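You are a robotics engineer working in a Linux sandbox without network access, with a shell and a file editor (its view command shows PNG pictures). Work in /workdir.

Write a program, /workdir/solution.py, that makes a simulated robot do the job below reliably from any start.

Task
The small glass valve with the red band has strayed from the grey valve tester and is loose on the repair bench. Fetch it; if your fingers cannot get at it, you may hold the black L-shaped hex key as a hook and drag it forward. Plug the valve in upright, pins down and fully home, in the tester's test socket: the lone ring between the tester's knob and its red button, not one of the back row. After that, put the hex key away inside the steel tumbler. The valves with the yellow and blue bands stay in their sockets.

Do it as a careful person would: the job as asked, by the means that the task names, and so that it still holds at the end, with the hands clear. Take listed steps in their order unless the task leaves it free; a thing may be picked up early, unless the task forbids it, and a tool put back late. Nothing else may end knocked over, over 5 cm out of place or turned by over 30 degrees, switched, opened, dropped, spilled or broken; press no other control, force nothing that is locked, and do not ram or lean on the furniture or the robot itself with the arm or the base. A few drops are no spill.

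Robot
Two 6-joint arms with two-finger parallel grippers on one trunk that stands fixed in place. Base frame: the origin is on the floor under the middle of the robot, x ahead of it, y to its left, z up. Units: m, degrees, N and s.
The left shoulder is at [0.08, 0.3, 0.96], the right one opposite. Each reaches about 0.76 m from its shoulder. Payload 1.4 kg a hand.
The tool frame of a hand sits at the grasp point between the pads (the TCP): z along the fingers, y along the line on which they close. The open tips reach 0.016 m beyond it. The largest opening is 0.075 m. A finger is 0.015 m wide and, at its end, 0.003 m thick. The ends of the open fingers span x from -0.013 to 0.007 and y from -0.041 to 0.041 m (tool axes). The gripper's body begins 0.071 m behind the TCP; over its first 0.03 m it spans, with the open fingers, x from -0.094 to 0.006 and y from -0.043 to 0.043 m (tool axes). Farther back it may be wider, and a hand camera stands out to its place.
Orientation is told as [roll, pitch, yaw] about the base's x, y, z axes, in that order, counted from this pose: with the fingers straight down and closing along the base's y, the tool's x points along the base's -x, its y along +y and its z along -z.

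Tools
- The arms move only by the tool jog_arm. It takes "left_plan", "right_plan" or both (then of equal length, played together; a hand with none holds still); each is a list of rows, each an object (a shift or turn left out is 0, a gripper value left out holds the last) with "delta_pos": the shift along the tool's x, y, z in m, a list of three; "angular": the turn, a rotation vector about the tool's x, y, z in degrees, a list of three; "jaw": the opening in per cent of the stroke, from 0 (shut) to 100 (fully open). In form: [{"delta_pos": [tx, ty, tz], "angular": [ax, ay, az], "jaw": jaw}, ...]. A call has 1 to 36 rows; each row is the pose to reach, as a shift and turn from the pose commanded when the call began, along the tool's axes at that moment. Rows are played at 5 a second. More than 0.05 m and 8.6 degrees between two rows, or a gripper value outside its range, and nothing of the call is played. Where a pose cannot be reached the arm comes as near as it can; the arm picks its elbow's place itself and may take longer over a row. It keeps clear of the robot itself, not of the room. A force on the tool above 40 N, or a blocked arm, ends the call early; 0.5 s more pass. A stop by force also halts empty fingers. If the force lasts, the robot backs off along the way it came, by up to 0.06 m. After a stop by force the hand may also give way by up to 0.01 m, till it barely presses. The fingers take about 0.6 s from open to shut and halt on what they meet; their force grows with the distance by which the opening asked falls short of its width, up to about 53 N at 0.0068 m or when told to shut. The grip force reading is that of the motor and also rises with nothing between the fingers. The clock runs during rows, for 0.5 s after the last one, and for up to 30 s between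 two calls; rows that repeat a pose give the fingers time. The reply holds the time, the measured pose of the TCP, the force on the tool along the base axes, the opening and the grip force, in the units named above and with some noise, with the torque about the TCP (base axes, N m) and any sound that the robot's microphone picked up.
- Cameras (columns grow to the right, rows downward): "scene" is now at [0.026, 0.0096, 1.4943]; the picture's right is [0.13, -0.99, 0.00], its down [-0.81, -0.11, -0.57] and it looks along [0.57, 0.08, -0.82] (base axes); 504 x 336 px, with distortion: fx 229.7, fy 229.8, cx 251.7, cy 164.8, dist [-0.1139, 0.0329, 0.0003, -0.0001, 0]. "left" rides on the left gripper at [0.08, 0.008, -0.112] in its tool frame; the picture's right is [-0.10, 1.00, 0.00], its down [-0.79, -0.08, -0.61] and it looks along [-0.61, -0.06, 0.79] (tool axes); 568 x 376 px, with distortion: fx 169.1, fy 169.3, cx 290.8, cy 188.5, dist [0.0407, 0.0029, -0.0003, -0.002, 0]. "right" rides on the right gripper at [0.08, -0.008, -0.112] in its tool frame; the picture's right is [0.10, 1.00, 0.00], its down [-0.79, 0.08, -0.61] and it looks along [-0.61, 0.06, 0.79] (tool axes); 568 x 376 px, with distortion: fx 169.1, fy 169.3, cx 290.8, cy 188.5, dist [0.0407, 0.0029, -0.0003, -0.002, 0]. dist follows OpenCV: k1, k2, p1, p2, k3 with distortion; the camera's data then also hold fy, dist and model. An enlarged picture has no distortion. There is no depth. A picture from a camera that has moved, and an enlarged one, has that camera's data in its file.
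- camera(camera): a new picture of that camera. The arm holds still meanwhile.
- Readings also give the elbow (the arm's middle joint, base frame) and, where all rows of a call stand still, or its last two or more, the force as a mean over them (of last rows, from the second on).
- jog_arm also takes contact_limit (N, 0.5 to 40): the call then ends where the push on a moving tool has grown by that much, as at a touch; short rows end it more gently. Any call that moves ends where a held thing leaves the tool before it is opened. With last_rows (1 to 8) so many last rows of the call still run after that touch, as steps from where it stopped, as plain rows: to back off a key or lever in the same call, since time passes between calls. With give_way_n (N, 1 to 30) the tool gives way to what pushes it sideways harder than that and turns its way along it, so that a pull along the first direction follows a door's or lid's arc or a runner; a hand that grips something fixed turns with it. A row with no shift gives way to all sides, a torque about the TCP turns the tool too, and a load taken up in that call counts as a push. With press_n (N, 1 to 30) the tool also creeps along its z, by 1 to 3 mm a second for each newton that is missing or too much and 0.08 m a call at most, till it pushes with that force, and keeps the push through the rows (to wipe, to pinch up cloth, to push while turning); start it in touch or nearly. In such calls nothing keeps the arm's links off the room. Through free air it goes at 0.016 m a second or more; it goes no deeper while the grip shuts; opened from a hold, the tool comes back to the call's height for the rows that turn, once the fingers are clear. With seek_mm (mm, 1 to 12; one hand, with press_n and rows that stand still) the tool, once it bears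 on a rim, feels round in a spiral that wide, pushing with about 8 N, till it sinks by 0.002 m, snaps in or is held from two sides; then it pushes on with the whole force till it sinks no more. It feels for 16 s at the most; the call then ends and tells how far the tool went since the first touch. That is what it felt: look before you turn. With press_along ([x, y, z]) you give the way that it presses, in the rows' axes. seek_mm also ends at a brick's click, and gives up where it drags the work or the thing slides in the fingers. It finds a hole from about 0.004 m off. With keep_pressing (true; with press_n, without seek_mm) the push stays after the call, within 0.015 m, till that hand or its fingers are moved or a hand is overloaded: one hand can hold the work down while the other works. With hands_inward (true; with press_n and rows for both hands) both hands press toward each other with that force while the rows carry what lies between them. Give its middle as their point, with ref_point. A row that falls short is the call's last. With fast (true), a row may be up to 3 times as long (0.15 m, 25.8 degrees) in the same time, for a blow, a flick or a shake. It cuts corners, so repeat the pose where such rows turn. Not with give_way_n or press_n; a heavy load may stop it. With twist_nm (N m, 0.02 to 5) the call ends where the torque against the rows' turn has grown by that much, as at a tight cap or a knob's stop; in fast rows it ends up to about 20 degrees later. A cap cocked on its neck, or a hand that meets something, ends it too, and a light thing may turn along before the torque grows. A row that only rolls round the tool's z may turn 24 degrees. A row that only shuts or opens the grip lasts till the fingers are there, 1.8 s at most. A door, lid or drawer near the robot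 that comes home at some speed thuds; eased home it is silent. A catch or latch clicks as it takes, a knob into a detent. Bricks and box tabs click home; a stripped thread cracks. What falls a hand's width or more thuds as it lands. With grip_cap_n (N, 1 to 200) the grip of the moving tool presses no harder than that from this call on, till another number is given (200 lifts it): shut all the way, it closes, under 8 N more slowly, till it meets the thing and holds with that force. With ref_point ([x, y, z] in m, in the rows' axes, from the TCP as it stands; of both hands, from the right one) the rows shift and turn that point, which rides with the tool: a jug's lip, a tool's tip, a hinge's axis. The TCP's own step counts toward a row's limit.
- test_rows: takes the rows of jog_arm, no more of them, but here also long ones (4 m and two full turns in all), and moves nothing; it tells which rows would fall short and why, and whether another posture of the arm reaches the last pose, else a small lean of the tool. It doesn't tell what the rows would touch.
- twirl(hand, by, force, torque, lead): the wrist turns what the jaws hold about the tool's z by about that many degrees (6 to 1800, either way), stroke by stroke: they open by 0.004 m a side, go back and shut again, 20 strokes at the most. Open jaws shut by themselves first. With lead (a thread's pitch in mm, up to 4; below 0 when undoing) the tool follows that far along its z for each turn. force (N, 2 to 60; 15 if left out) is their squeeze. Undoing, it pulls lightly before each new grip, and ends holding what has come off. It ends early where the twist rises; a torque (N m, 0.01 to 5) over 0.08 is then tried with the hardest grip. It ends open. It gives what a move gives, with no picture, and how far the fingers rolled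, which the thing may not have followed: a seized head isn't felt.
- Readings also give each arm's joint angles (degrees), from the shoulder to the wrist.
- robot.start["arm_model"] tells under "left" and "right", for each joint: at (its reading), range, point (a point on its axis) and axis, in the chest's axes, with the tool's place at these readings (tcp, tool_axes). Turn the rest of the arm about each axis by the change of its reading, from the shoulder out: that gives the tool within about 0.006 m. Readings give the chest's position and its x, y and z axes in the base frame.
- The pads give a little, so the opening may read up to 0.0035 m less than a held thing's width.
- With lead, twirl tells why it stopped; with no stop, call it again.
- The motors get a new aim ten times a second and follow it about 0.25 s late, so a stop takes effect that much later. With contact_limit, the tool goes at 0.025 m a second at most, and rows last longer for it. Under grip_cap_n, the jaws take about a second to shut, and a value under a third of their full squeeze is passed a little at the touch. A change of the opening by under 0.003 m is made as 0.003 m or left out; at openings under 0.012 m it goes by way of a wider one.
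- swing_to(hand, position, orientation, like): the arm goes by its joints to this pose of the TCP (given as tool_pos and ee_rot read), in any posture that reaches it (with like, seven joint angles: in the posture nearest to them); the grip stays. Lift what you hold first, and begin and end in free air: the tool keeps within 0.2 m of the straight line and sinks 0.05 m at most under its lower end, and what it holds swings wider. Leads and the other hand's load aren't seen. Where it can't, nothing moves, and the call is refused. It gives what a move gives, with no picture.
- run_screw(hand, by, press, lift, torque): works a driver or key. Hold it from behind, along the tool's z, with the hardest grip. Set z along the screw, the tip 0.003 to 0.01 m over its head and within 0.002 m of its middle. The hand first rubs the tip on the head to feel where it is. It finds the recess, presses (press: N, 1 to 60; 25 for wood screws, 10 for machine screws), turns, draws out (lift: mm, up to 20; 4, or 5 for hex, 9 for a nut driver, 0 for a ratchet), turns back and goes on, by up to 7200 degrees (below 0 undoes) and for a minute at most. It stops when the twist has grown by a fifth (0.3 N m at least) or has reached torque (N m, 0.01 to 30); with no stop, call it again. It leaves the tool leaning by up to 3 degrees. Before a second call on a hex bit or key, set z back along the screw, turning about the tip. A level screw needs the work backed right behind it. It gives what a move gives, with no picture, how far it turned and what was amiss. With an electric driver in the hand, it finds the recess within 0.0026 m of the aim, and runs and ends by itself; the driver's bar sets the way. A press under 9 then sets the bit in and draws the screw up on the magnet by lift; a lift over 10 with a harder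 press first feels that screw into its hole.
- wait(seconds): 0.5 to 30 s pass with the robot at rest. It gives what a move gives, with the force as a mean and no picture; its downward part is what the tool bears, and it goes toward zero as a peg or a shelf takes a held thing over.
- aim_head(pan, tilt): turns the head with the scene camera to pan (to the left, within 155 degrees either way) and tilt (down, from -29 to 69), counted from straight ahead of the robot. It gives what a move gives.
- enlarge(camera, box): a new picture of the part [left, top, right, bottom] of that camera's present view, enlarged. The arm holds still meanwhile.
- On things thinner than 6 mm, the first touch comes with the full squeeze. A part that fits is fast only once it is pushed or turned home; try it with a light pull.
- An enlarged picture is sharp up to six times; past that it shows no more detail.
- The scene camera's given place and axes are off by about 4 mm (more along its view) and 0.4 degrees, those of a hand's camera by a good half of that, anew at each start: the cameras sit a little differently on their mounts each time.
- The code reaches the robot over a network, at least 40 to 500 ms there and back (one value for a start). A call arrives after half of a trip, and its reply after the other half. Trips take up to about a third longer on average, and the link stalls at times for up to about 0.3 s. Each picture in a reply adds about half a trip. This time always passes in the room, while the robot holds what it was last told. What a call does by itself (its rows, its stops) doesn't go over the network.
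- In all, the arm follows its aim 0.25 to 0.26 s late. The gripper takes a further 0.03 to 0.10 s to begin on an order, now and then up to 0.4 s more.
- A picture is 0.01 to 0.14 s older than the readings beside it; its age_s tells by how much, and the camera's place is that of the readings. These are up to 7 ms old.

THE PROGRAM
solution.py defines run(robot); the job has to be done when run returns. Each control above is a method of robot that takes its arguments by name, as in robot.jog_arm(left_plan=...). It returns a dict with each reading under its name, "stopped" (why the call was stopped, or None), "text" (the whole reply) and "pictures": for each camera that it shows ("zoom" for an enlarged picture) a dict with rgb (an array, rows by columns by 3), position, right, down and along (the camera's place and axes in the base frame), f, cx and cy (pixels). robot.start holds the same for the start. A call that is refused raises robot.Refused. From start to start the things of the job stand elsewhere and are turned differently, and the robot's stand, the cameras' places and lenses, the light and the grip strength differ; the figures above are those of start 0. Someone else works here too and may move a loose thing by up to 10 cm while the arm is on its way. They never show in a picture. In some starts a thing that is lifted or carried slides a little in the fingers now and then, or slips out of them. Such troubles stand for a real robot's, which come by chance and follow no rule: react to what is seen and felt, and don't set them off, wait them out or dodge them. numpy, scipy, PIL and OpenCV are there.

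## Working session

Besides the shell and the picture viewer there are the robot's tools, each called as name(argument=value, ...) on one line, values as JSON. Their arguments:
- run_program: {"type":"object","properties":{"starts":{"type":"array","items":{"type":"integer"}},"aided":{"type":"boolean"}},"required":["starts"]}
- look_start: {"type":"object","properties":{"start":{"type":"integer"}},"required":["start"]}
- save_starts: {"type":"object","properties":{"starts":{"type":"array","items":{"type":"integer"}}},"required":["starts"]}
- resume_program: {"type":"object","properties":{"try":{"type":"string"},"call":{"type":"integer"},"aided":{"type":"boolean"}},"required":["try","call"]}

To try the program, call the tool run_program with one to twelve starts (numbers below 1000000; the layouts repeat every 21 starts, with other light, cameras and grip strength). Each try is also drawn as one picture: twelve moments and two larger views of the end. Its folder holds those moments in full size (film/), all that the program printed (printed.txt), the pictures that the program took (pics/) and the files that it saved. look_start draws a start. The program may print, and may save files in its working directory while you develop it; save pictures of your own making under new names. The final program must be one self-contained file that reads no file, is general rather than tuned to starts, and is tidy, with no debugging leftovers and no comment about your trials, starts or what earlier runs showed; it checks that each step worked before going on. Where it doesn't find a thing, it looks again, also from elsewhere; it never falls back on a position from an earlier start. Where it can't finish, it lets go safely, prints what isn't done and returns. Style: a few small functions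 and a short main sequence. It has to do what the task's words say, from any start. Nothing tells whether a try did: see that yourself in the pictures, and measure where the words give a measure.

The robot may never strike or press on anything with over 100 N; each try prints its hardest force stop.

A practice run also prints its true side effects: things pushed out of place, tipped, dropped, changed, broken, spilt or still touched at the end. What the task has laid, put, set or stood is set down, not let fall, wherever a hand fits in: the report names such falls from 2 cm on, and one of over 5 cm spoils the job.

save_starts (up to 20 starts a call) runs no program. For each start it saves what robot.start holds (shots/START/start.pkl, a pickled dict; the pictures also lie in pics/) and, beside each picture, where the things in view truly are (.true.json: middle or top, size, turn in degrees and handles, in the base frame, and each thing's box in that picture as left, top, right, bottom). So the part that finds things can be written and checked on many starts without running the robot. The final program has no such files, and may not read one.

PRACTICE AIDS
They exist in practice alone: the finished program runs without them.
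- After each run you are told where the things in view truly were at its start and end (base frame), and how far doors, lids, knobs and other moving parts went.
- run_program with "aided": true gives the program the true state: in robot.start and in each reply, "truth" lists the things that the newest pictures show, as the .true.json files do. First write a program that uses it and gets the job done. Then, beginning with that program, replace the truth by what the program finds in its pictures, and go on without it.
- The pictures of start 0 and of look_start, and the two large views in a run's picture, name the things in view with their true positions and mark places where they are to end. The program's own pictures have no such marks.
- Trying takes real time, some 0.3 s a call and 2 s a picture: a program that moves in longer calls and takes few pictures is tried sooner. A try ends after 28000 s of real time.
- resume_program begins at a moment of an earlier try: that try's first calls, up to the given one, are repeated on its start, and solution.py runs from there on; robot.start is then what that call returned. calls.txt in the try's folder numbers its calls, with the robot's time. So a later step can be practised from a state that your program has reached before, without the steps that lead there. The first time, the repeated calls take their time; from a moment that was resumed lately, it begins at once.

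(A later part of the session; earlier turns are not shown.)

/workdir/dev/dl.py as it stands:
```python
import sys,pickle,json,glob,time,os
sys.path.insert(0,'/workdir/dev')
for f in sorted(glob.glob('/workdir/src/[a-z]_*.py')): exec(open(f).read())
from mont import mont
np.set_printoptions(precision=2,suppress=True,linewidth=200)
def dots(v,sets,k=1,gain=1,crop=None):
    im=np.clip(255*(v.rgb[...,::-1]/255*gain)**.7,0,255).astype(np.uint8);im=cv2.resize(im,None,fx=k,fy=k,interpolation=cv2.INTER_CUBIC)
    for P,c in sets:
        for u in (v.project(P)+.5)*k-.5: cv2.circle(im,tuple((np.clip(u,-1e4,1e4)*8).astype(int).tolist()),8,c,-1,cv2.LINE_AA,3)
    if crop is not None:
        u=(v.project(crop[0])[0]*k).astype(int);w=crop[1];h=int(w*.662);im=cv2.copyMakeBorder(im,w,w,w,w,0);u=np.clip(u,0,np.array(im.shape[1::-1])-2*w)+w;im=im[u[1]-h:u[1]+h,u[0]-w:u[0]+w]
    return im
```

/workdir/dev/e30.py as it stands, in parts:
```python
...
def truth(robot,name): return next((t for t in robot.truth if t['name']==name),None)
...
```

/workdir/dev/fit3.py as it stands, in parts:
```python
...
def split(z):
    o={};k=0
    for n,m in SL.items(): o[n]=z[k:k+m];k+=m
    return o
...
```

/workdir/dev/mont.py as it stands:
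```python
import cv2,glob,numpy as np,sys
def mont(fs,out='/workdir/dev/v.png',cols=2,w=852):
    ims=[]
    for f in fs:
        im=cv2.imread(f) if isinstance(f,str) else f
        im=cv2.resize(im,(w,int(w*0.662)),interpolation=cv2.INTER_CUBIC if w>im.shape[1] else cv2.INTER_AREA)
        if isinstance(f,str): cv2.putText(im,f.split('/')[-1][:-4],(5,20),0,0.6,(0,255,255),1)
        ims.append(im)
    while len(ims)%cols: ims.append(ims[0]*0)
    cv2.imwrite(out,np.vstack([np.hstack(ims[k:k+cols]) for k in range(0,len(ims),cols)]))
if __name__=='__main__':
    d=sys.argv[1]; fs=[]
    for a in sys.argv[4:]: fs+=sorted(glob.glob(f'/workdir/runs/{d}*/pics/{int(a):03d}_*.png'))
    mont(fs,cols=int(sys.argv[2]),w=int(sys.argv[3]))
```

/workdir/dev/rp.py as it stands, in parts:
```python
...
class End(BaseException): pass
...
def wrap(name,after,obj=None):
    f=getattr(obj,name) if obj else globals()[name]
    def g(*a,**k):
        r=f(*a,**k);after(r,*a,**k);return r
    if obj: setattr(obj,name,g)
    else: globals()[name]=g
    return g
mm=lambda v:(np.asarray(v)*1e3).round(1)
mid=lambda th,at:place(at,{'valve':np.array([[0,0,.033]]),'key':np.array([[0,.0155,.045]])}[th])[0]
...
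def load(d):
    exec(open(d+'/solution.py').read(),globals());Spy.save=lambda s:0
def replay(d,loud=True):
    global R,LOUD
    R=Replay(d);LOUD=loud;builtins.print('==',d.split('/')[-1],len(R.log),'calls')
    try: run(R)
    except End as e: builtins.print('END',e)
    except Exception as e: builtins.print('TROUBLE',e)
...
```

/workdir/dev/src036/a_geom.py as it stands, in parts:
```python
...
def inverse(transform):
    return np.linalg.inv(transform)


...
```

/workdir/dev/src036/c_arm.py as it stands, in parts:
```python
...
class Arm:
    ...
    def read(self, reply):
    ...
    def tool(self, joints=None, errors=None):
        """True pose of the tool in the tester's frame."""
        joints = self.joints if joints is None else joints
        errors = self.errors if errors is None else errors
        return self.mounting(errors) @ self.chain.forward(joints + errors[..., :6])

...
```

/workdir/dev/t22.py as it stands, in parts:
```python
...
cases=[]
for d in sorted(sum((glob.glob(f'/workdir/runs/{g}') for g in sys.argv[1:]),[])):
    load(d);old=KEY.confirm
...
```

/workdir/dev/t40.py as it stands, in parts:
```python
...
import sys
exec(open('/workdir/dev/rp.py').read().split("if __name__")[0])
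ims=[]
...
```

run_program(starts=[145,158,149,151,153,160,166,130], aided=true)

```text
start 145: the program ran to its end; ended at 316 s after 155 calls; force stops 0; side effects: none; picture: runs/036_start145/film.png
truly, at the start (base frame, m): banded valve middle [0.7, 0.12, 0.853], turned 0.0 degrees; valve tester test socket middle [0.626, -0.14, 0.892], turned -90.0 degrees; hex key middle [0.544, 0.091, 0.822], turned 34.0 degrees; steel tumbler middle [0.526, -0.263, 0.864], turned 15.0 degrees; shorts test button middle [0.621, -0.285, 0.894], slid to -0.0 (shut 0.0, open 0.003); emission test button middle [0.621, -0.23, 0.894], slid to -0.0 (shut 0.0, open 0.003); small parts drawer middle [0.636, 0.3, 0.716], slid to 0.0 (shut 0.0, open 0.3); string drawer middle [0.636, -0.2, 0.716], slid to 0.0 (shut 0.0, open 0.3); pickup winder crank middle [0.548, -0.57, 0.895], turned to 0.0 degrees (shut 0.0, open 360.0); iron cord middle [0.667, 0.472, 0.826]; turns counter reset button middle [0.608, -0.54, 0.944], slid to -0.0 (shut 0.0, open 0.003); heater voltage knob middle [0.626, -0.045, 0.899], turned to 0.0 degrees (shut 0.0, open 120.0); soldering iron middle [0.781, 0.33, 0.863], turned -90.0 degrees; soldering iron stand middle [0.756, 0.33, 0.846], turned -90.0 degrees; solder reel middle [0.766, 0.22, 0.834], turned 0.0 degrees; banded valve middle [0.741, -0.12, 0.918], turned -90.0 degrees
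truly, at the end (base frame, m): banded valve middle [0.626, -0.14, 0.918], turned -30.0 degrees; valve tester test socket middle [0.626, -0.14, 0.892], turned -90.0 degrees; hex key middle [0.535, -0.263, 0.871], turned 158.0 degrees; steel tumbler middle [0.526, -0.263, 0.864], turned 15.0 degrees; pickup winder crank middle [0.548, -0.57, 0.895], turned to 0.0 degrees (shut 0.0, open 360.0); turns counter reset button middle [0.608, -0.54, 0.944], slid to -0.0 (shut 0.0, open 0.003); crimping lever middle [0.599, -0.75, 1.007], turned to -50.0 degrees (shut -50.0, open 3.0)
truly, parts that move: shorts test button slides from 0 (shut) to 3 (open) mm: -0 at the start, -0 to -0 on the way, -0 at the end; emission test button slides from 0 (shut) to 3 (open) mm: -0 at the start, -0 to -0 on the way, -0 at the end; small parts drawer slides from 0 (shut) to 300 (open) mm: 0 at the start, 0 to 0 on the way, 0 at the end; string drawer slides from 0 (shut) to 300 (open) mm: 0 at the start, 0 to 0 on the way, 0 at the end; pickup winder crank turns from 0 (shut) to 360 (open) degrees: 0 at the start, 0 to 0 on the way, 0 at the end; turns counter reset button slides from 0 (shut) to 3 (open) mm: -0 at the start, -0 to -0 on the way, -0 at the end; heater voltage knob turns from 0 (shut) to 120 (open) degrees: 0 at the start, 0 to 0 on the way, 0 at the end; crimping lever turns from -50 (shut) to 3 (open) degrees: -50 at the start, -50 to -50 on the way, -50 at the end
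A try went wrong: the left arm stopped: stopped in row 8 (left hand): the held thing left the tool; the commanded pose is now the measured one.

start 158: the program ran to its end; ended at 314 s after 160 calls; force stops 0; side effects: none; picture: runs/036_start158/film.png
truly, at the start (base frame, m): banded valve middle [0.7, 0.12, 0.853], turned 0.0 degrees; valve tester test socket middle [0.626, -0.14, 0.892], turned -90.0 degrees; hex key middle [0.502, 0.075, 0.822], turned 68.0 degrees; steel tumbler middle [0.527, -0.252, 0.864], turned 139.0 degrees; small parts drawer middle [0.636, 0.3, 0.716], slid to 0.0 (shut 0.0, open 0.3); pickup winder crank middle [0.548, -0.57, 0.895], turned to 0.0 degrees (shut 0.0, open 360.0); string drawer middle [0.636, -0.2, 0.716], slid to 0.0 (shut 0.0, open 0.3); turns counter reset button middle [0.608, -0.54, 0.944], slid to -0.0 (shut 0.0, open 0.003); iron cord middle [0.667, 0.472, 0.826]; heater voltage knob middle [0.626, -0.045, 0.899], turned to 0.0 degrees (shut 0.0, open 120.0); soldering iron middle [0.781, 0.33, 0.863], turned -90.0 degrees; soldering iron stand middle [0.756, 0.33, 0.846], turned -90.0 degrees; solder reel middle [0.766, 0.22, 0.834], turned 0.0 degrees; banded valve middle [0.741, -0.12, 0.918], turned -90.0 degrees; banded valve middle [0.741, -0.07, 0.918], turned -90.0 degrees
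truly, at the end (base frame, m): banded valve middle [0.627, -0.14, 0.918], turned -35.0 degrees; hex key middle [0.537, -0.249, 0.869], turned -169.0 degrees; steel tumbler middle [0.527, -0.252, 0.864], turned 140.0 degrees; iron cord middle [0.667, 0.472, 0.826]
truly, parts that move: small parts drawer slides from 0 (shut) to 300 (open) mm: 0 at the start, 0 to 0 on the way, 0 at the end; pickup winder crank turns from 0 (shut) to 360 (open) degrees: 0 at the start, 0 to 0 on the way, 0 at the end; string drawer slides from 0 (shut) to 300 (open) mm: 0 at the start, 0 to 0 on the way, 0 at the end; turns counter reset button slides from 0 (shut) to 3 (open) mm: -0 at the start, -0 to -0 on the way, -0 at the end; heater voltage knob turns from 0 (shut) to 120 (open) degrees: 0 at the start, 0 to 0 on the way, 0 at the end; supply voltage knob turns from 0 (shut) to 210 (open) degrees: 0 at the start, 0 to 0 on the way, 0 at the end; extractor power switch turns from -7 (shut) to 7 (open) degrees: -7 at the start, -7 to -7 on the way, -7 at the end; extractor fan turns from 0 (shut) to 360 (open) degrees: -0 at the start, -0 to -0 on the way, -0 at the end

start 149: the program ran to its end; ended at 836 s after 491 calls; force stops 0; side effects: hex key on the floor; picture: runs/036_start149/film.png
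truly, at the start (base frame, m): banded valve middle [0.304, 0.686, 0.853], turned 45.0 degrees; valve tester test socket middle [0.436, 0.45, 0.892], turned -45.0 degrees; hex key middle [0.209, 0.53, 0.822], turned -71.0 degrees; steel tumbler middle [0.598, 0.222, 0.865], turned -75.0 degrees; small parts drawer middle [0.132, 0.768, 0.716], slid to 0.0 (shut 0.0, open 0.3); soldering iron middle [0.213, 0.892, 0.863], turned -45.0 degrees; solder reel middle [0.28, 0.803, 0.834], turned 45.0 degrees; soldering iron stand middle [0.195, 0.874, 0.846], turned -45.0 degrees; iron cord middle [0.032, 0.912, 0.826]; heater voltage knob middle [0.368, 0.517, 0.899], turned to 0.0 degrees (shut 0.0, open 120.0); banded valve middle [0.467, 0.581, 0.918], turned -45.0 degrees; extractor power switch middle [0.441, 0.787, 0.861], turned to -7.0 degrees (shut -7.0, open 7.0); fume extractor middle [0.436, 0.846, 0.917], turned -45.0 degrees; extractor fan middle [0.441, 0.851, 0.935], turned to -0.0 degrees (shut 0.0, open 360.0); banded valve middle [0.503, 0.545, 0.918], turned -45.0 degrees
truly, at the end (base frame, m): banded valve middle [0.436, 0.45, 0.918], turned 4.0 degrees; valve tester test socket middle [0.436, 0.45, 0.892], turned -45.0 degrees; steel tumbler middle [0.598, 0.222, 0.865], turned -75.0 degrees; soldering iron middle [0.213, 0.892, 0.863], turned -45.0 degrees; iron cord middle [0.032, 0.912, 0.826]; soldering iron stand middle [0.195, 0.874, 0.846], turned -45.0 degrees; small parts drawer middle [0.132, 0.768, 0.716], slid to 0.0 (shut 0.0, open 0.3); heater voltage knob middle [0.368, 0.517, 0.899], turned to 0.0 degrees (shut 0.0, open 120.0); solder reel middle [0.28, 0.803, 0.834], turned 45.0 degrees
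truly, parts that move: small parts drawer slides from 0 (shut) to 300 (open) mm: 0 at the start, 0 to 0 on the way, 0 at the end; heater voltage knob turns from 0 (shut) to 120 (open) degrees: 0 at the start, 0 to 0 on the way, 0 at the end; extractor power switch turns from -7 (shut) to 7 (open) degrees: -7 at the start, -7 to -7 on the way, -7 at the end; extractor fan turns from 0 (shut) to 360 (open) degrees: -0 at the start, -0 to -0 on the way, -0 at the end; emission test button slides from 0 (shut) to 3 (open) mm: -0 at the start, -0 to -0 on the way, -0 at the end; shorts test button slides from 0 (shut) to 3 (open) mm: -0 at the start, -0 to -0 on the way, -0 at the end; valve tester power switch turns from -7 (shut) to 7 (open) degrees: -7 at the start, -7 to -7 on the way, -7 at the end; string drawer slides from 0 (shut) to 300 (open) mm: 0 at the start, 0 to 0 on the way, 0 at the end
A try went wrong: the left arm stopped: stopped in row 8 (left hand): the held thing left the tool; the commanded pose is now the measured one.
A try went wrong: the left arm stopped: stopped in row 4 (left hand): the held thing left the tool; the commanded pose is now the measured one.
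A try went wrong: the key is nowhere to be seen.
A try went wrong: the key is nowhere to be seen.
A try went wrong: the key is nowhere to be seen.
A try went wrong: the key is nowhere to be seen.
A try went wrong: the key is nowhere to be seen.
A try went wrong: the key is nowhere to be seen.
A try went wrong: the key is nowhere to be seen.
A try went wrong: the key is nowhere to be seen.
A try went wrong: the key is nowhere to be seen.
A try went wrong: the key is nowhere to be seen.
Not done: putting the key away, as every try went wrong.

start 151: the program ran to its end; ended at 201 s after 112 calls; force stops 0; side effects: none; picture: runs/036_start151/film.png
truly, at the start (base frame, m): banded valve middle [0.269, 0.792, 0.853], turned 45.0 degrees; hex key middle [0.141, 0.653, 0.822], turned 123.0 degrees; steel tumbler middle [0.553, 0.294, 0.864], turned 57.0 degrees; emission test button middle [0.46, 0.489, 0.894], slid to -0.0 (shut 0.0, open 0.003); pickup winder crank middle [0.649, 0.196, 0.895], turned to 0.0 degrees (shut 0.0, open 360.0); string drawer middle [0.45, 0.521, 0.716], slid to 0.0 (shut 0.0, open 0.3); emission meter needle middle [0.531, 0.563, 0.894], turned to -0.0 degrees (shut 0.0, open 80.0)
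truly, at the end (base frame, m): banded valve middle [0.4, 0.556, 0.918], turned 11.0 degrees; valve tester test socket middle [0.4, 0.556, 0.892], turned -45.0 degrees; hex key middle [0.554, 0.303, 0.872], turned -125.0 degrees; steel tumbler middle [0.553, 0.294, 0.864], turned 57.0 degrees; heater voltage knob middle [0.333, 0.623, 0.899], turned to 0.0 degrees (shut 0.0, open 120.0); soldering iron middle [0.177, 0.998, 0.863], turned -45.0 degrees; solder reel middle [0.245, 0.909, 0.834], turned 45.0 degrees; banded valve middle [0.432, 0.687, 0.918], turned -45.0 degrees
truly, parts that move: emission test button slides from 0 (shut) to 3 (open) mm: -0 at the start, -0 to -0 on the way, -0 at the end; pickup winder crank turns from 0 (shut) to 360 (open) degrees: 0 at the start, 0 to 0 on the way, 0 at the end; string drawer slides from 0 (shut) to 300 (open) mm: 0 at the start, 0 to 0 on the way, 0 at the end; emission meter needle turns from 0 (shut) to 80 (open) degrees: -0 at the start, -0 to -0 on the way, -0 at the end; crimping lever turns from -50 (shut) to 3 (open) degrees: -50 at the start, -50 to -50 on the way, -50 at the end; dummy load switch turns from -7 (shut) to 7 (open) degrees: -7 at the start, -7 to -7 on the way, -7 at the end; heater voltage knob turns from 0 (shut) to 120 (open) degrees: 0 at the start, 0 to 0 on the way, 0 at the end; supply voltage knob turns from 0 (shut) to 210 (open) degrees: 0 at the start, 0 to 0 on the way, 0 at the end

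start 153: the program ran to its end; ended at 202 s after 107 calls; force stops 0; side effects: none; picture: runs/036_start153/film.png
truly, at the start (base frame, m): banded valve middle [0.304, 0.757, 0.853], turned 45.0 degrees; valve tester test socket middle [0.436, 0.52, 0.892], turned -45.0 degrees; hex key middle [0.176, 0.658, 0.822], turned -25.0 degrees; steel tumbler middle [0.45, 0.346, 0.864], turned -103.0 degrees; small parts drawer middle [0.132, 0.839, 0.716], slid to 0.0 (shut 0.0, open 0.3); heater voltage knob middle [0.368, 0.588, 0.899], turned to 0.0 degrees (shut 0.0, open 120.0); solder reel middle [0.28, 0.874, 0.834], turned 45.0 degrees; soldering iron middle [0.213, 0.962, 0.863], turned -45.0 degrees; soldering iron stand middle [0.195, 0.945, 0.846], turned -45.0 degrees; iron cord middle [0.032, 0.982, 0.826]; banded valve middle [0.467, 0.651, 0.918], turned -45.0 degrees; extractor power switch middle [0.441, 0.858, 0.861], turned to -7.0 degrees (shut -7.0, open 7.0); banded valve middle [0.503, 0.616, 0.918], turned -45.0 degrees; emission test button middle [0.496, 0.453, 0.894], slid to -0.0 (shut 0.0, open 0.003)
truly, at the end (base frame, m): banded valve middle [0.436, 0.521, 0.918], turned 6.0 degrees; hex key middle [0.462, 0.344, 0.869], turned 176.0 degrees; steel tumbler middle [0.45, 0.346, 0.864], turned -103.0 degrees
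truly, parts that move: small parts drawer slides from 0 (shut) to 300 (open) mm: 0 at the start, 0 to 0 on the way, 0 at the end; heater voltage knob turns from 0 (shut) to 120 (open) degrees: 0 at the start, 0 to 0 on the way, 0 at the end; extractor power switch turns from -7 (shut) to 7 (open) degrees: -7 at the start, -7 to -7 on the way, -7 at the end; emission test button slides from 0 (shut) to 3 (open) mm: -0 at the start, -0 to -0 on the way, -0 at the end; extractor fan turns from 0 (shut) to 360 (open) degrees: -0 at the start, -0 to -0 on the way, -0 at the end; shorts test button slides from 0 (shut) to 3 (open) mm: -0 at the start, -0 to -0 on the way, -0 at the end; valve tester power switch turns from -7 (shut) to 7 (open) degrees: -7 at the start, -7 to -7 on the way, -7 at the end; supply voltage knob turns from 0 (shut) to 210 (open) degrees: 0 at the start, 0 to 0 on the way, 0 at the end

start 160: the program ran to its end; ended at 295 s after 143 calls; force stops 0; side effects: none; picture: runs/036_start160/film.png
truly, at the start (base frame, m): banded valve middle [0.7, 0.22, 0.853], turned 0.0 degrees; valve tester test socket middle [0.626, -0.04, 0.892], turned -90.0 degrees; hex key middle [0.519, 0.067, 0.822], turned -64.0 degrees; steel tumbler middle [0.514, -0.151, 0.864], turned 69.0 degrees; pickup winder crank middle [0.548, -0.47, 0.895], turned to 0.0 degrees (shut 0.0, open 360.0); valve tester power switch middle [0.626, -0.24, 0.896], turned to -7.0 degrees (shut -7.0, open 7.0); shorts test button middle [0.621, -0.185, 0.894], slid to -0.0 (shut 0.0, open 0.003); turns counter reset button middle [0.608, -0.44, 0.944], slid to -0.0 (shut 0.0, open 0.003); emission test button middle [0.621, -0.13, 0.894], slid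 to -0.0 (shut 0.0, open 0.003); small parts drawer middle [0.636, 0.4, 0.716], slid to 0.0 (shut 0.0, open 0.3); heater voltage knob middle [0.626, 0.055, 0.899], turned to 0.0 degrees (shut 0.0, open 120.0); string drawer middle [0.636, -0.1, 0.716], slid to 0.0 (shut 0.0, open 0.3); soldering iron middle [0.781, 0.43, 0.863], turned -90.0 degrees; solder reel middle [0.766, 0.32, 0.834], turned 0.0 degrees; soldering iron stand middle [0.756, 0.43, 0.846], turned -90.0 degrees; iron cord middle [0.667, 0.572, 0.826]
truly, at the end (base frame, m): banded valve middle [0.627, -0.04, 0.918], turned -24.0 degrees; valve tester test socket middle [0.626, -0.04, 0.892], turned -90.0 degrees; hex key middle [0.523, -0.152, 0.871], turned 165.0 degrees; steel tumbler middle [0.514, -0.151, 0.864], turned 69.0 degrees; pickup winder crank middle [0.548, -0.47, 0.895], turned to 0.0 degrees (shut 0.0, open 360.0); crimping lever middle [0.599, -0.65, 1.007], turned to -50.0 degrees (shut -50.0, open 3.0); turns counter reset button middle [0.608, -0.44, 0.944], slid to -0.0 (shut 0.0, open 0.003); waxing sponge middle [0.536, -0.77, 0.836]
truly, parts that move: pickup winder crank turns from 0 (shut) to 360 (open) degrees: 0 at the start, 0 to 0 on the way, 0 at the end; valve tester power switch turns from -7 (shut) to 7 (open) degrees: -7 at the start, -7 to -7 on the way, -7 at the end; shorts test button slides from 0 (shut) to 3 (open) mm: -0 at the start, -0 to -0 on the way, -0 at the end; turns counter reset button slides from 0 (shut) to 3 (open) mm: -0 at the start, -0 to -0 on the way, -0 at the end; emission test button slides from 0 (shut) to 3 (open) mm: -0 at the start, -0 to -0 on the way, -0 at the end; small parts drawer slides from 0 (shut) to 300 (open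) mm: 0 at the start, 0 to 0 on the way, 0 at the end; heater voltage knob turns from 0 (shut) to 120 (open) degrees: 0 at the start, 0 to 0 on the way, 0 at the end; string drawer slides from 0 (shut) to 300 (open) mm: 0 at the start, 0 to 0 on the way, 0 at the end
A try went wrong: the key is not in the fingers.

start 166: the program ran to its end; ended at 270 s after 137 calls; force stops 0; side effects: none; picture: runs/036_start166/film.png
truly, at the start (base frame, m): banded valve middle [0.7, 0.12, 0.853], turned 0.0 degrees; valve tester test socket middle [0.626, -0.14, 0.892], turned -90.0 degrees; hex key middle [0.544, 0.091, 0.822], turned 34.0 degrees; steel tumbler middle [0.526, -0.263, 0.864], turned 15.0 degrees; shorts test button middle [0.621, -0.285, 0.894], slid to -0.0 (shut 0.0, open 0.003); emission test button middle [0.621, -0.23, 0.894], slid to -0.0 (shut 0.0, open 0.003); small parts drawer middle [0.636, 0.3, 0.716], slid to 0.0 (shut 0.0, open 0.3); pickup winder crank middle [0.548, -0.57, 0.895], turned to 0.0 degrees (shut 0.0, open 360.0); string drawer middle [0.636, -0.2, 0.716], slid to 0.0 (shut 0.0, open 0.3); iron cord middle [0.667, 0.472, 0.826]; turns counter reset button middle [0.608, -0.54, 0.944], slid to -0.0 (shut 0.0, open 0.003); heater voltage knob middle [0.626, -0.045, 0.899], turned to 0.0 degrees (shut 0.0, open 120.0); soldering iron middle [0.781, 0.33, 0.863], turned -90.0 degrees; soldering iron stand middle [0.756, 0.33, 0.846], turned -90.0 degrees; solder reel middle [0.766, 0.22, 0.834], turned 0.0 degrees; banded valve middle [0.741, -0.12, 0.918], turned -90.0 degrees
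truly, at the end (base frame, m): banded valve middle [0.627, -0.14, 0.918], turned -30.0 degrees; valve tester test socket middle [0.626, -0.14, 0.892], turned -90.0 degrees; hex key middle [0.523, -0.252, 0.872], turned -114.0 degrees; steel tumbler middle [0.526, -0.263, 0.864], turned 15.0 degrees; pickup winder crank middle [0.548, -0.57, 0.895], turned to 0.0 degrees (shut 0.0, open 360.0); turns counter reset button middle [0.608, -0.54, 0.944], slid to -0.0 (shut 0.0, open 0.003); crimping lever middle [0.599, -0.75, 1.007], turned to -50.0 degrees (shut -50.0, open 3.0)
truly, parts that move: shorts test button slides from 0 (shut) to 3 (open) mm: -0 at the start, -0 to -0 on the way, -0 at the end; emission test button slides from 0 (shut) to 3 (open) mm: -0 at the start, -0 to -0 on the way, -0 at the end; small parts drawer slides from 0 (shut) to 300 (open) mm: 0 at the start, 0 to 0 on the way, 0 at the end; pickup winder crank turns from 0 (shut) to 360 (open) degrees: 0 at the start, 0 to 0 on the way, 0 at the end; string drawer slides from 0 (shut) to 300 (open) mm: 0 at the start, 0 to 0 on the way, 0 at the end; turns counter reset button slides from 0 (shut) to 3 (open) mm: -0 at the start, -0 to -0 on the way, -0 at the end; heater voltage knob turns from 0 (shut) to 120 (open) degrees: 0 at the start, 0 to 0 on the way, 0 at the end; crimping lever turns from -50 (shut) to 3 (open) degrees: -50 at the start, -50 to -50 on the way, -50 at the end
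A try went wrong: the left hand has no room there with the valve.

start 130: the program ran to its end; ended at 260 s after 131 calls; force stops 0; side effects: none; picture: runs/036_start130/film.png
truly, at the start (base frame, m): banded valve middle [0.269, 0.792, 0.853], turned 45.0 degrees; hex key middle [0.141, 0.653, 0.822], turned 123.0 degrees; steel tumbler middle [0.553, 0.294, 0.864], turned 57.0 degrees; shorts test button middle [0.499, 0.45, 0.894], slid to -0.0 (shut 0.0, open 0.003); emission test button middle [0.46, 0.489, 0.894], slid to -0.0 (shut 0.0, open 0.003); pickup winder crank middle [0.649, 0.196, 0.895], turned to 0.0 degrees (shut 0.0, open 360.0); string drawer middle [0.45, 0.521, 0.716], slid to 0.0 (shut 0.0, open 0.3); emission meter needle middle [0.531, 0.563, 0.894], turned to -0.0 degrees (shut 0.0, open 80.0)
truly, at the end (base frame, m): banded valve middle [0.4, 0.556, 0.918], turned 11.0 degrees; valve tester test socket middle [0.4, 0.556, 0.892], turned -45.0 degrees; hex key middle [0.563, 0.291, 0.869], turned 159.0 degrees; steel tumbler middle [0.553, 0.294, 0.864], turned 57.0 degrees; heater voltage knob middle [0.333, 0.623, 0.899], turned to 0.0 degrees (shut 0.0, open 120.0)
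truly, parts that move: shorts test button slides from 0 (shut) to 3 (open) mm: -0 at the start, -0 to -0 on the way, -0 at the end; emission test button slides from 0 (shut) to 3 (open) mm: -0 at the start, -0 to -0 on the way, -0 at the end; pickup winder crank turns from 0 (shut) to 360 (open) degrees: 0 at the start, 0 to 0 on the way, 0 at the end; string drawer slides from 0 (shut) to 300 (open) mm: 0 at the start, 0 to 0 on the way, 0 at the end; emission meter needle turns from 0 (shut) to 80 (open) degrees: -0 at the start, -0 to -0 on the way, -0 at the end; crimping lever turns from -50 (shut) to 3 (open) degrees: -50 at the start, -50 to -50 on the way, -50 at the end; dummy load switch turns from -7 (shut) to 7 (open) degrees: -7 at the start, -7 to -7 on the way, -7 at the end; heater voltage knob turns from 0 (shut) to 120 (open) degrees: 0 at the start, 0 to 0 on the way, 0 at the end
```

```bash
cd /workdir
cat dev/rp.py; cat dev/t35.py
```

```text
# replay a logged run with the current src, printing diagnostics: rp.py RUNGLOB [-q]
exec(open('/workdir/dev/dl.py').read())
import builtins
QUIET=()
class End(BaseException): pass
class Replay:
    class Refused(Exception): pass
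    def __init__(s,d):
        s.start,s.log,_=pickle.load(open(d+'/log.pkl','rb'));s.i=0;s.truth={};s.dir=d
        al=[t for r in [s.start]+[l[2] for l in s.log] for t in r.get('truth') or []]
        g=lambda n:next((np.array(t['centre']) for t in al if t['name']==n),None)
        so,kn=g('valve tester test socket'),g('heater voltage knob')
        v0=next(t for t in al if t['name']=='banded valve' and t['centre'][2]<.86);s.S=pose(v0['yaw']*Z,v0['centre'])@pose(shift=[-.074,-.26,.037]) if so is None or kn is None else pose(np.round((bearing(kn-so)-90)/5)*5*Z,[so[0],so[1],.89])
        s.eat(s.start)
    def eat(s,r):
        for t in r.get('truth') or []:
            c=place(inverse(s.S),np.array([t['centre']]))[0]
            n={'banded valve':'valve','hex key':'key','steel tumbler':'tumbler'}.get(t['name'])
            if n is None or(n=='valve' and abs(c[0]-.115)<.002 and abs(c[2]-.028)<.002 and min(abs(c[1]-.07),abs(c[1]-.02))<.002):continue
            s.truth[n]=(c,t,s.i)
    def tr(s,n):
        if n not in s.truth: return '?'
        c,t,i=s.truth[n];return f"{(c*1e3).round().astype(int)} yaw{t['yaw']:.0f} tilt{t['tilt']}"+('' if i==s.i else f'@{i}')
    def __getattr__(s,n):
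        def f(**k):
            if s.i>=len(s.log): raise End('log over')
            m,kk,r=s.log[s.i]
            if m!=n: raise End(f'diverged at {s.i+1}: {n} vs {m}')
            s.i+=1;old=dict(s.truth);s.eat(r);s.last=r
            for q in old:
                if size(old[q][0]-s.truth[q][0])>.004 and q+'MOVE' not in QUIET: say('  moved',q,s.tr(q))
            if r.get('stopped') or r.get('heard'): say('!',(r.get('stopped') or '')[:50],r.get('heard'))
            return r
        return f
def say(*a):
    if LOUD: builtins.print(R.i,*a)
def wrap(name,after,obj=None):
    f=getattr(obj,name) if obj else globals()[name]
    def g(*a,**k):
        r=f(*a,**k);after(r,*a,**k);return r
    if obj: setattr(obj,name,g)
    else: globals()[name]=g
    return g
mm=lambda v:(np.asarray(v)*1e3).round(1)
mid=lambda th,at:place(at,{'valve':np.array([[0,0,.033]]),'key':np.array([[0,.0155,.045]])}[th])[0]
def instrument():
    wrap('calibrate',lambda r,a:say('cal',a.side,r,a.errors[:9].round(1),mm(a.errors[9:12]).round()))
    wrap('likeliest_key',lambda r,v:say('key %.2f'%r[1],mm(mid('key',r[0])).round(),R.tr('key')) if r[1]>.6 and v.lens[0,0]>300 else 0)
    wrap('likeliest_tumbler',lambda r,v:say('tum %.2f'%r[1],mm(r[0][:2,3]).round(),R.tr('tumbler')) if r[1]>.45 else 0)
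    wrap('likeliest_body',lambda r,v:say('body %.2f'%r[1],mm(mid('valve',r[0])),R.tr('valve')) if r[1]>.5 else 0)
    wrap('fit_valve',lambda r,v,sp,l:say('band %.2f'%r[1],mm(mid('valve',r[0])),r[0][:3,2].round(1),R.tr('valve') if r[1]>.5 else ''))
    for T in(VALVE,KEY): wrap('confirm',lambda r,a,at,T=T:say('confirm',T.name,None if r is None else mm(mid(T.name,r))),T)
    wrap('plan',lambda r,arms,th,*a:say('plan',th.name,r[0].side,'hold',int(np.argmin(size((th.holds.poses-r[1]).reshape(-1,16)))),None if r[2] is None else mm(r[2][:2,3])))
    wrap('check_grip',lambda r,a:say('grip %.1f'%(a.opening*1e3),mm(mid(a.thing.name,a.tool()@inverse(a.hold)))))
    wrap('measure_valve',lambda v,w,a,e,*_:say('measured',mm(mid('valve',v)),np.degrees(v[:2,2]).round(1),'exp',mm(mid('valve',e)),R.tr('valve')))
    wrap('push',lambda r,a,q,f:say('push',f,mm((a.tool()@inverse(a.hold))[:3,3])),Arm)
    wrap('touch',lambda r,a,q:say('touch',mm(gap(a.tool(q),a.tool())[:3]),'tips',mm(place(a.tool(),finger_points(a.opening)[0])[:,2].min()-BENCH)),Arm)
def load(d):
    exec(open(d+'/solution.py').read(),globals());Spy.save=lambda s:0
def replay(d,loud=True):
    global R,LOUD
    R=Replay(d);LOUD=loud;builtins.print('==',d.split('/')[-1],len(R.log),'calls')
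    try: run(R)
    except End as e: builtins.print('END',e)
    except Exception as e: builtins.print('TROUBLE',e)
if __name__=='__main__':
    for d in sorted(glob.glob(f'/workdir/runs/{sys.argv[1]}')):
        load(d);instrument();replay(d)
# slips: time and height since the grip; and all carries
import pickle,sys,glob,numpy as np
tot=0
for d in sorted(sum((glob.glob('/workdir/runs/'+g+'/log.pkl') for g in sys.argv[1:]),[])):
    st,log,_=pickle.load(open(d,'rb'));g=None;o=[]
    for i,(n,k,r) in enumerate(log):
        if n!='jog_arm': continue
        s='left' if 'left_plan' in k else 'right';P=k[s+'_plan'];w=r[s+'_gripper_width'];p=np.array(r[s+'_tool_pos'])
        if P[0].get('jaw')==0 and w>.002: g=(i,r['t'],p,w);continue
        if g and 'held thing' in (r['stopped'] or ''): o.append('SLIP(+%d,%.1fs,dz%.0f,xy%.0f)'%(i-g[0],r['t']-g[1],1e3*(p[2]-g[2][2]),1e3*np.hypot(*(p-g[2])[:2])));g=None
        elif g and P[0].get('jaw',0)>0: o.append('V' if g[3]>.012 else 'k');g=None
    print(d.split('/')[-2],' '.join(o))
```

```bash
cd /workdir; python3 dev/rp.py '036_start149' 2>&1 | grep -v -E "^[0-9]+ (key|tum|body|cal) " | head -40 | cut -c1-220
```

```text
== 036_start149 491 calls
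13 plan valve left hold 8 None
25 plan valve left hold 8 None
29 confirm valve [ 74.8 260.1 -37. ]
34 grip 19.0 [ 74.7 260.7 -37. ]
35   moved valve [ 74 260  18] yaw45 tilt7
35 grip 19.0 [ 75.8 261.3  19.4]
36   moved valve [-4  4 60] yaw4 tilt1
37   moved valve [-4  4 53] yaw4 tilt1
38   moved valve [-5  4 46] yaw4 tilt1
38 grip 18.8 [-2.   0.7 45.6]
42 measured [-3.9  3.3 45.4] [ 0.7 -0.3] exp [-2.   0.7 45.6] [-5  4 46] yaw4 tilt1
43 grip 18.8 [-1.3  0.8 46.1]
47 measured [-1.5  1.  46.3] [ 0.3 -0.1] exp [-1.3  0.8 46.1] [-3  1 47] yaw4 tilt0
50   moved valve [-1  1 36] yaw4 tilt0
51 touch [-0.3  0.4 -1.8] tips 103.1
52 push 14 [ 0.4  1.  -2.7]
53   moved valve [ 0  0 28] yaw4 tilt0
53 !  snap
53 push 20 [ 0.5  1.  -6.5]
54 push 20 [ 0.3  1.2 -6.6]
61 measured [ 1.   0.2 27.8] [0.3 0.2] exp [-0.  0. 28.] [ 0  0 28] yaw4 tilt0
74 plan key left hold 4 [-126.5  104. ]
78 confirm key [-103.9  219.3  -67.5]
83 touch [0.8 0.5 1.9] tips 1.9
84 grip 4.3 [-103.4  219.   -67.5]
85   moved key [-101  217  -13] yaw-71 tilt12
85 grip 4.3 [-100.2  220.7  -12.4]
86   moved key [-108  148  -38] yaw-45 tilt8
87   moved key [-107  148  -62] yaw-45 tilt2
89   moved key [-109  146  -67] yaw-45 tilt0
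90 touch [-0.5  0.9  0.1] tips 1.9
101 plan key left hold 16 None
105 confirm key [-111.7  146.6  -67.5]
110 touch [2.5 1.3 3.4] tips 3.2
111 grip 4.2 [-112.5  146.7  -67.6]
112   moved key [-103  156  -68] yaw-45 tilt0
112 ! stopped in row 8 (left hand): the held thing left  None
A try went wrong: the left arm stopped: stopped in row 8 (left hand): the held thing left the tool; the commanded pose is now the measured one.
128 plan key left hold 16 None
```

```bash
cd /workdir; python3 dev/rp.py '036_start149' 2>&1 | grep -v -E "^[0-9]+ (key|tum|body|cal) " | sed -n 41,60p | cut -c1-220; python3 dev/t35.py '03[1-6]*' '026*' '027*' '028*' | grep SLIP
```

```text
132 confirm key [-107.1  156.7  -67.5]
137 touch [2.4 1.7 3.9] tips 3.9
138 grip 4.2 [-107.1  156.8  -67.6]
139   moved key [-102  157   -9] yaw-43 tilt15
139 grip 4.2 [-103.   160.    -9.2]
140   moved key [  20   33 -874] yaw-149 tilt101
140 ! stopped in row 4 (left hand): the held thing left  thud, thud, thud
141   moved key [  35   23 -888] yaw-136 tilt180
A try went wrong: the left arm stopped: stopped in row 4 (left hand): the held thing left the tool; the commanded pose is now the measured one.
A try went wrong: the key is nowhere to be seen.
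A try went wrong: the key is nowhere to be seen.
A try went wrong: the key is nowhere to be seen.
A try went wrong: the key is nowhere to be seen.
A try went wrong: the key is nowhere to be seen.
A try went wrong: the key is nowhere to be seen.
A try went wrong: the key is nowhere to be seen.
A try went wrong: the key is nowhere to be seen.
A try went wrong: the key is nowhere to be seen.
A try went wrong: the key is nowhere to be seen.
Not done: putting the key away, as every try went wrong.
032_start123 V SLIP(+1,2.3s,dz26,xy6) SLIP(+1,2.5s,dz26,xy8) k k
034_start130 V SLIP(+2,5.0s,dz104,xy19) SLIP(+1,2.2s,dz53,xy3) k SLIP(+1,2.4s,dz55,xy2) SLIP(+1,1.9s,dz55,xy2) k k
034_start132 V SLIP(+1,2.2s,dz47,xy2) k
034_start136 V SLIP(+1,2.3s,dz52,xy1) k
034_start142 V k SLIP(+1,1.8s,dz47,xy2) k
035_start130 V SLIP(+1,2.7s,dz52,xy1) k SLIP(+2,5.7s,dz99,xy81) SLIP(+1,2.4s,dz50,xy1)
035_start141 V SLIP(+1,2.4s,dz46,xy1) k k
036_start145 V V SLIP(+1,2.5s,dz52,xy1) k
036_start149 V k SLIP(+1,2.5s,dz62,xy3) SLIP(+2,4.4s,dz137,xy7)
```

View /workdir/runs/036_start149/film.png

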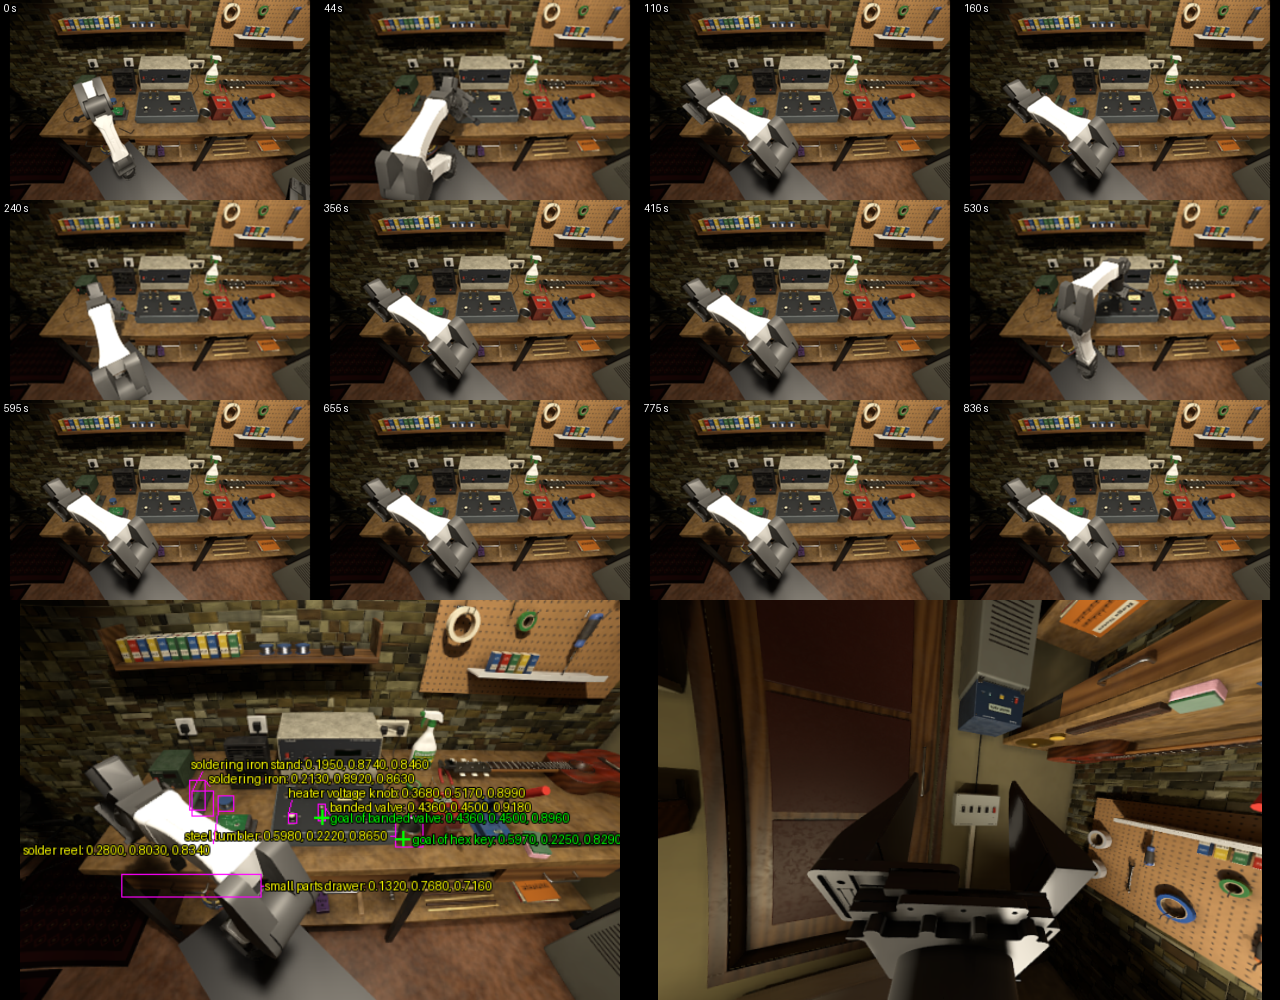

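```bash
cd /workdir; cat > dev/t42.py <<'E'
# valve slide between grip and first measurement: t42.py RUNGLOB...
exec(open('/workdir/dev/rp.py').read().split("if __name__")[0])
import io,contextlib
for d in sorted(sum((glob.glob(f'/workdir/runs/{g}') for g in sys.argv[1:]),[])):
    if not os.path.exists(d+'/log.pkl'): continue
    load(d);rows=[]
    def g(r,a):
        c,t,i=R.truth['valve'];rows.append((mm(c-mid('valve',a.tool()@inverse(a.hold))).round().astype(int).tolist(),t['tilt']) if i==R.i else None)
    def m(v,*a,**k): raise End('')
    wrap('check_grip',g);wrap('measure_valve',m)
    with contextlib.redirect_stdout(io.StringIO()): replay(d,False)
    print(d.split('/')[-1],rows[:6],flush=True)
E
(python3 dev/t42.py '036*' '035*' '032*' > /tmp/a.txt 2>&1 &  python3 dev/t42.py '034*' '031*' > /tmp/b.txt 2>&1; wait); cat /tmp/a.txt /tmp/b.txt | cut -c1-200
```

```text
032_start107 [([1, 1, 0], 0), ([0, 0, 0], 5), ([0, 1, 0], 0)]
032_start116 [([-1, -2, 0], 0), ([-1, 0, -2], 3), ([-1, 0, -2], 3), ([0, 1, 0], 0), ([-1, 1, -2], 4), ([-1, 0, 0], 1)]
032_start121 [([-1, 0, 0], 1), ([-1, 1, 0], 4), ([-3, 1, -2], 1)]
032_start123 [([-2, 1, 0], 2), ([-2, 2, -1], 4), ([-3, 4, 1], 2)]
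035_start107 [([-1, 1, 0], 1), ([0, 1, 0], 7), ([0, 1, 0], 0)]
035_start130 [([-1, 1, 0], 0), ([0, 0, -1], 5), ([2, 1, 0], 0)]
035_start134 [([-1, -2, 0], 0), ([1, -1, -1], 3), ([1, -1, 1], 1)]
035_start139 [([0, 3, 1], 1), ([0, 3, 0], 4), ([0, 1, 0], 1)]
035_start141 [([0, 0, 0], 0), ([0, 0, -1], 4), ([0, 0, 1], 0)]
035_start145 [([1, 0, 1], 1), ([1, 1, -4], 4), ([1, 1, -4], 4)]
036_start130 [([-1, 1, 0], 0), ([0, 1, 0], 6), ([1, 1, 0], 0)]
036_start145 [([0, 2, 0], 0), ([0, 2, -1], 3), ([-2, 3, 0], 0), ([-1, 1, -1], 4), ([-2, 0, 0], 0)]
036_start149 [([-1, 0, 0], 0), ([-2, -1, -1], 7), ([-3, 3, 0], 1)]
036_start151 [([-1, 1, 0], 0), ([0, 0, 0], 5), ([2, -1, 1], 0)]
036_start153 [([0, -2, 0], 0), ([-1, -2, 0], 6), ([-2, 0, 1], 0)]
036_start158 [([0, 2, 0], 0), ([0, 3, -3], 3), ([0, -1, 0], 0), ([0, 0, -1], 5), ([1, 0, 0], 0)]
036_start160 [([0, 2, 0], 1), ([0, 3, -1], 4), ([1, 0, -1], 1)]
036_start166 [([0, 0, 0], 1), ([1, 1, -2], 3), ([1, 1, -2], 3), ([-2, 2, 0], 1), ([-1, 0, 0], 4), ([-1, 1, 0], 0)]
031_start109 [([0, 0, 0], 0), ([0, 1, 0], 4), ([0, 2, 0], 0)]
031_start111 [([1, 1, 0], 0), ([0, 1, -1], 4), ([1, 2, 1], 0)]
031_start119 [([-1, 0, 0], 0), ([-1, 1, -1], 4), ([0, 0, 0], 1)]
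031_start122 [([0, 0, 0], 0), ([0, 0, -1], 4), ([0, 1, 1], 1)]
031_start124 [([0, 3, 0], 1), ([0, 3, -2], 2), ([0, 3, -2], 2), ([0, 3, 0], 1), ([1, 1, 0], 4), ([0, 1, 0], 1)]
031_start125 [([0, 0, 0], 0), ([1, -1, -1], 4), ([1, -2, 0], 0)]
034_start107 [([0, 2, 0], 0), ([0, 2, -1], 1), ([2, 1, -1], 1)]
034_start116 [([0, 1, 0], 0), ([0, 1, -4], 1), ([0, 1, -4], 1), ([-1, 1, 0], 0), ([0, 1, 0], 0), ([-1, 0, 0], 1)]
034_start123 [([-2, 2, 0], 0), ([-3, 2, 0], 4), ([-3, 4, 1], 2)]
034_start130 [([1, 1, 1], 1), ([2, 1, -1], 1), ([2, 1, 2], 0)]
034_start132 [([0, -1, 0], 0), ([1, 0, -1], 1), ([0, 1, 0], 0)]
034_start136 [([-1, 1, 0], 0), ([-2, 1, -2], 0), ([0, 2, 0], 0)]
034_start142 [([-1, 2, 0], 0), ([0, 0, 0], 1), ([-3, 1, -2], 1)]
034_start20 [([-1, 2, 0], 2), ([-1, 2, 0], 2), ([0, 2, 0], 1)]
```

```bash
cd /workdir; cat > dev/t43.py <<'E'
# key grips: force, width, outcome
import pickle,sys,glob,numpy as np
for d in sorted(sum((glob.glob('/workdir/runs/'+g+'/log.pkl') for g in sys.argv[1:]),[])):
    st,log,_=pickle.load(open(d,'rb'));g=None;o=[];F=[]
    for i,(n,k,r) in enumerate(log):
        if n!='jog_arm': continue
        s='left' if 'left_plan' in k else 'right';P=k[s+'_plan'];w=r[s+'_gripper_width']
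        if P[0].get('jaw')==0 and .002<w<.012: g=[w];F.append(r[s+'_grip_force']);continue
        if g and 'held thing' in (r['stopped'] or ''): o.append('S'+'/'.join('%.0f'%(x*1e4) for x in g[:3]));g=None
        elif g and P[0].get('jaw',0)>0: o.append('k'+'/'.join('%.0f'%(x*1e4) for x in g[:3]));g=None
        elif g: g.append(w)
    if F: print(d.split('/')[-2][:3],d.split('/')[-2][9:],'%.0fN'%np.mean(F),' '.join(o)[:110])
E
python3 dev/t43.py '03[1-6]*' | sort -k3,3n
```

```text
031 109 52N k43/43/43
031 125 52N k44/44/44
032 121 52N k47/47/47 k44/44/44
034 142 52N k46/46/46 S43 k43/43/43
034 20 52N k44/44/44
035 141 52N S44 k47/47/47 k43/43/43
034 130 53N S47/47 S44 k47/47/47 S44 S44 k44/44/39 k44/44/44
035 130 53N S44 k47/47/47 S44/44 S44
036 130 53N k47/47/47 k44/44/44
036 151 53N k43/43/43
034 136 54N S42 k42/42/42
031 111 55N k43/43/43
031 119 55N k42/42/42
031 122 55N k46/46/46 k43/43/43
034 132 55N S43 k43/43/43
036 153 55N k44/44/44
032 107 57N k43/43/43 k42/42/42
034 107 57N k42/37/37 k42/42/42
035 107 57N k42/42/42
036 149 57N k43/43/43 S42 S42/42
031 124 58N k43/43/43
035 139 58N k42/42/42 k42/42/42
036 145 58N S43 k42/42/42
036 160 58N k41/41/41 k41/41/41
036 166 58N k42/42/42
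032 116 59N k43/43/43
032 123 59N S43 S43 k47/47/47 k43/43/43
034 116 59N k43/43/38 k43/43/43
034 123 59N k43/43/43
036 158 59N k41/41/41 k43/41/41
035 134 60N k42/42/42 k42/42/42
```

```bash
cd /workdir
sed -n 1,25p dev/t7.py; cat dev/dl.py | head -30; python3 - <<'E'
import pickle
st=pickle.load(open('/workdir/shots/1/start.pkl','rb'))
print(st['arm_model']['left']['range'])
E
```

```text
exec(open('/workdir/dev/dl.py').read())
class R: pass
def layout(s):
    T={}
    for c in ['scene','left','right']:
        for t in json.load(open(f'/workdir/shots/{s}/pics/000_{c}.true.json'))['things']:
            if t['name']!='banded valve' or t['centre'][2]<.9: T[t['name']]=t
    V=T['banded valve'];S=pose(V['yaw']*Z,V['centre'])@pose(shift=[-.074,-.26,.037])
    r=R();r.start=pickle.load(open(f'/workdir/shots/{s}/start.pkl','rb'))
    arms=[Arm(r,x) for x in('left','right')]
    for a in arms:a.base=inverse(S)
    return r,arms,T,S
if __name__=='__main__':
  for s in [int(x) for x in sys.argv[1:]]:
    r,arms,T,S=layout(s);I=inverse(S)
    tum=pose(shift=place(I,np.array([T['steel tumbler']['centre']]))[0]*[1,1,0]+TUMBLER_RIM*Z) if 'steel tumbler' in T else pose(shift=[-.1,-.15,TUMBLER_RIM])
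    blocks=FITTINGS+[block(tum[:2,3],radius=TUMBLER_RADIUS,top=TUMBLER_RIM,hollow=.031)]
    marks=np.array([m for m,_ in MARKS.values()]);t=time.time();L=[lookouts(a) for a in arms]
    n=[int((in_sight(a,l,marks).sum(-1)>=4).sum()) for a,l in zip(arms,L)];print(s,'lookouts',[len(l) for l in L],n,'%.1f'%(time.time()-t))
    def show(thing,at,tg):
        t=time.time()
        try:
            a,h,rest=plan(arms,thing,at,tg,blocks)
            g=best_tool(a,thing,Choices.only(at),h,blocks);e=best_tool(a,thing,tg if rest is None else Choices.only(rest),h,blocks)
            lean=lambda g:np.degrees(np.arccos(-g[2,2]))
import sys,pickle,json,glob,time,os
sys.path.insert(0,'/workdir/dev')
for f in sorted(glob.glob('/workdir/src/[a-z]_*.py')): exec(open(f).read())
from mont import mont
np.set_printoptions(precision=2,suppress=True,linewidth=200)
def dots(v,sets,k=1,gain=1,crop=None):
    im=np.clip(255*(v.rgb[...,::-1]/255*gain)**.7,0,255).astype(np.uint8);im=cv2.resize(im,None,fx=k,fy=k,interpolation=cv2.INTER_CUBIC)
    for P,c in sets:
        for u in (v.project(P)+.5)*k-.5: cv2.circle(im,tuple((np.clip(u,-1e4,1e4)*8).astype(int).tolist()),8,c,-1,cv2.LINE_AA,3)
    if crop is not None:
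        u=(v.project(crop[0])[0]*k).astype(int);w=crop[1];h=int(w*.662);im=cv2.copyMakeBorder(im,w,w,w,w,0);u=np.clip(u,0,np.array(im.shape[1::-1])-2*w)+w;im=im[u[1]-h:u[1]+h,u[0]-w:u[0]+w]
    return im
[[-148.0, 173.0], [-88.0, 118.0], [0.0, 0.0], [2.0, 175.0], [-88.0, 88.0], [2.0, 178.0], [-118.0, 118.0]]
```

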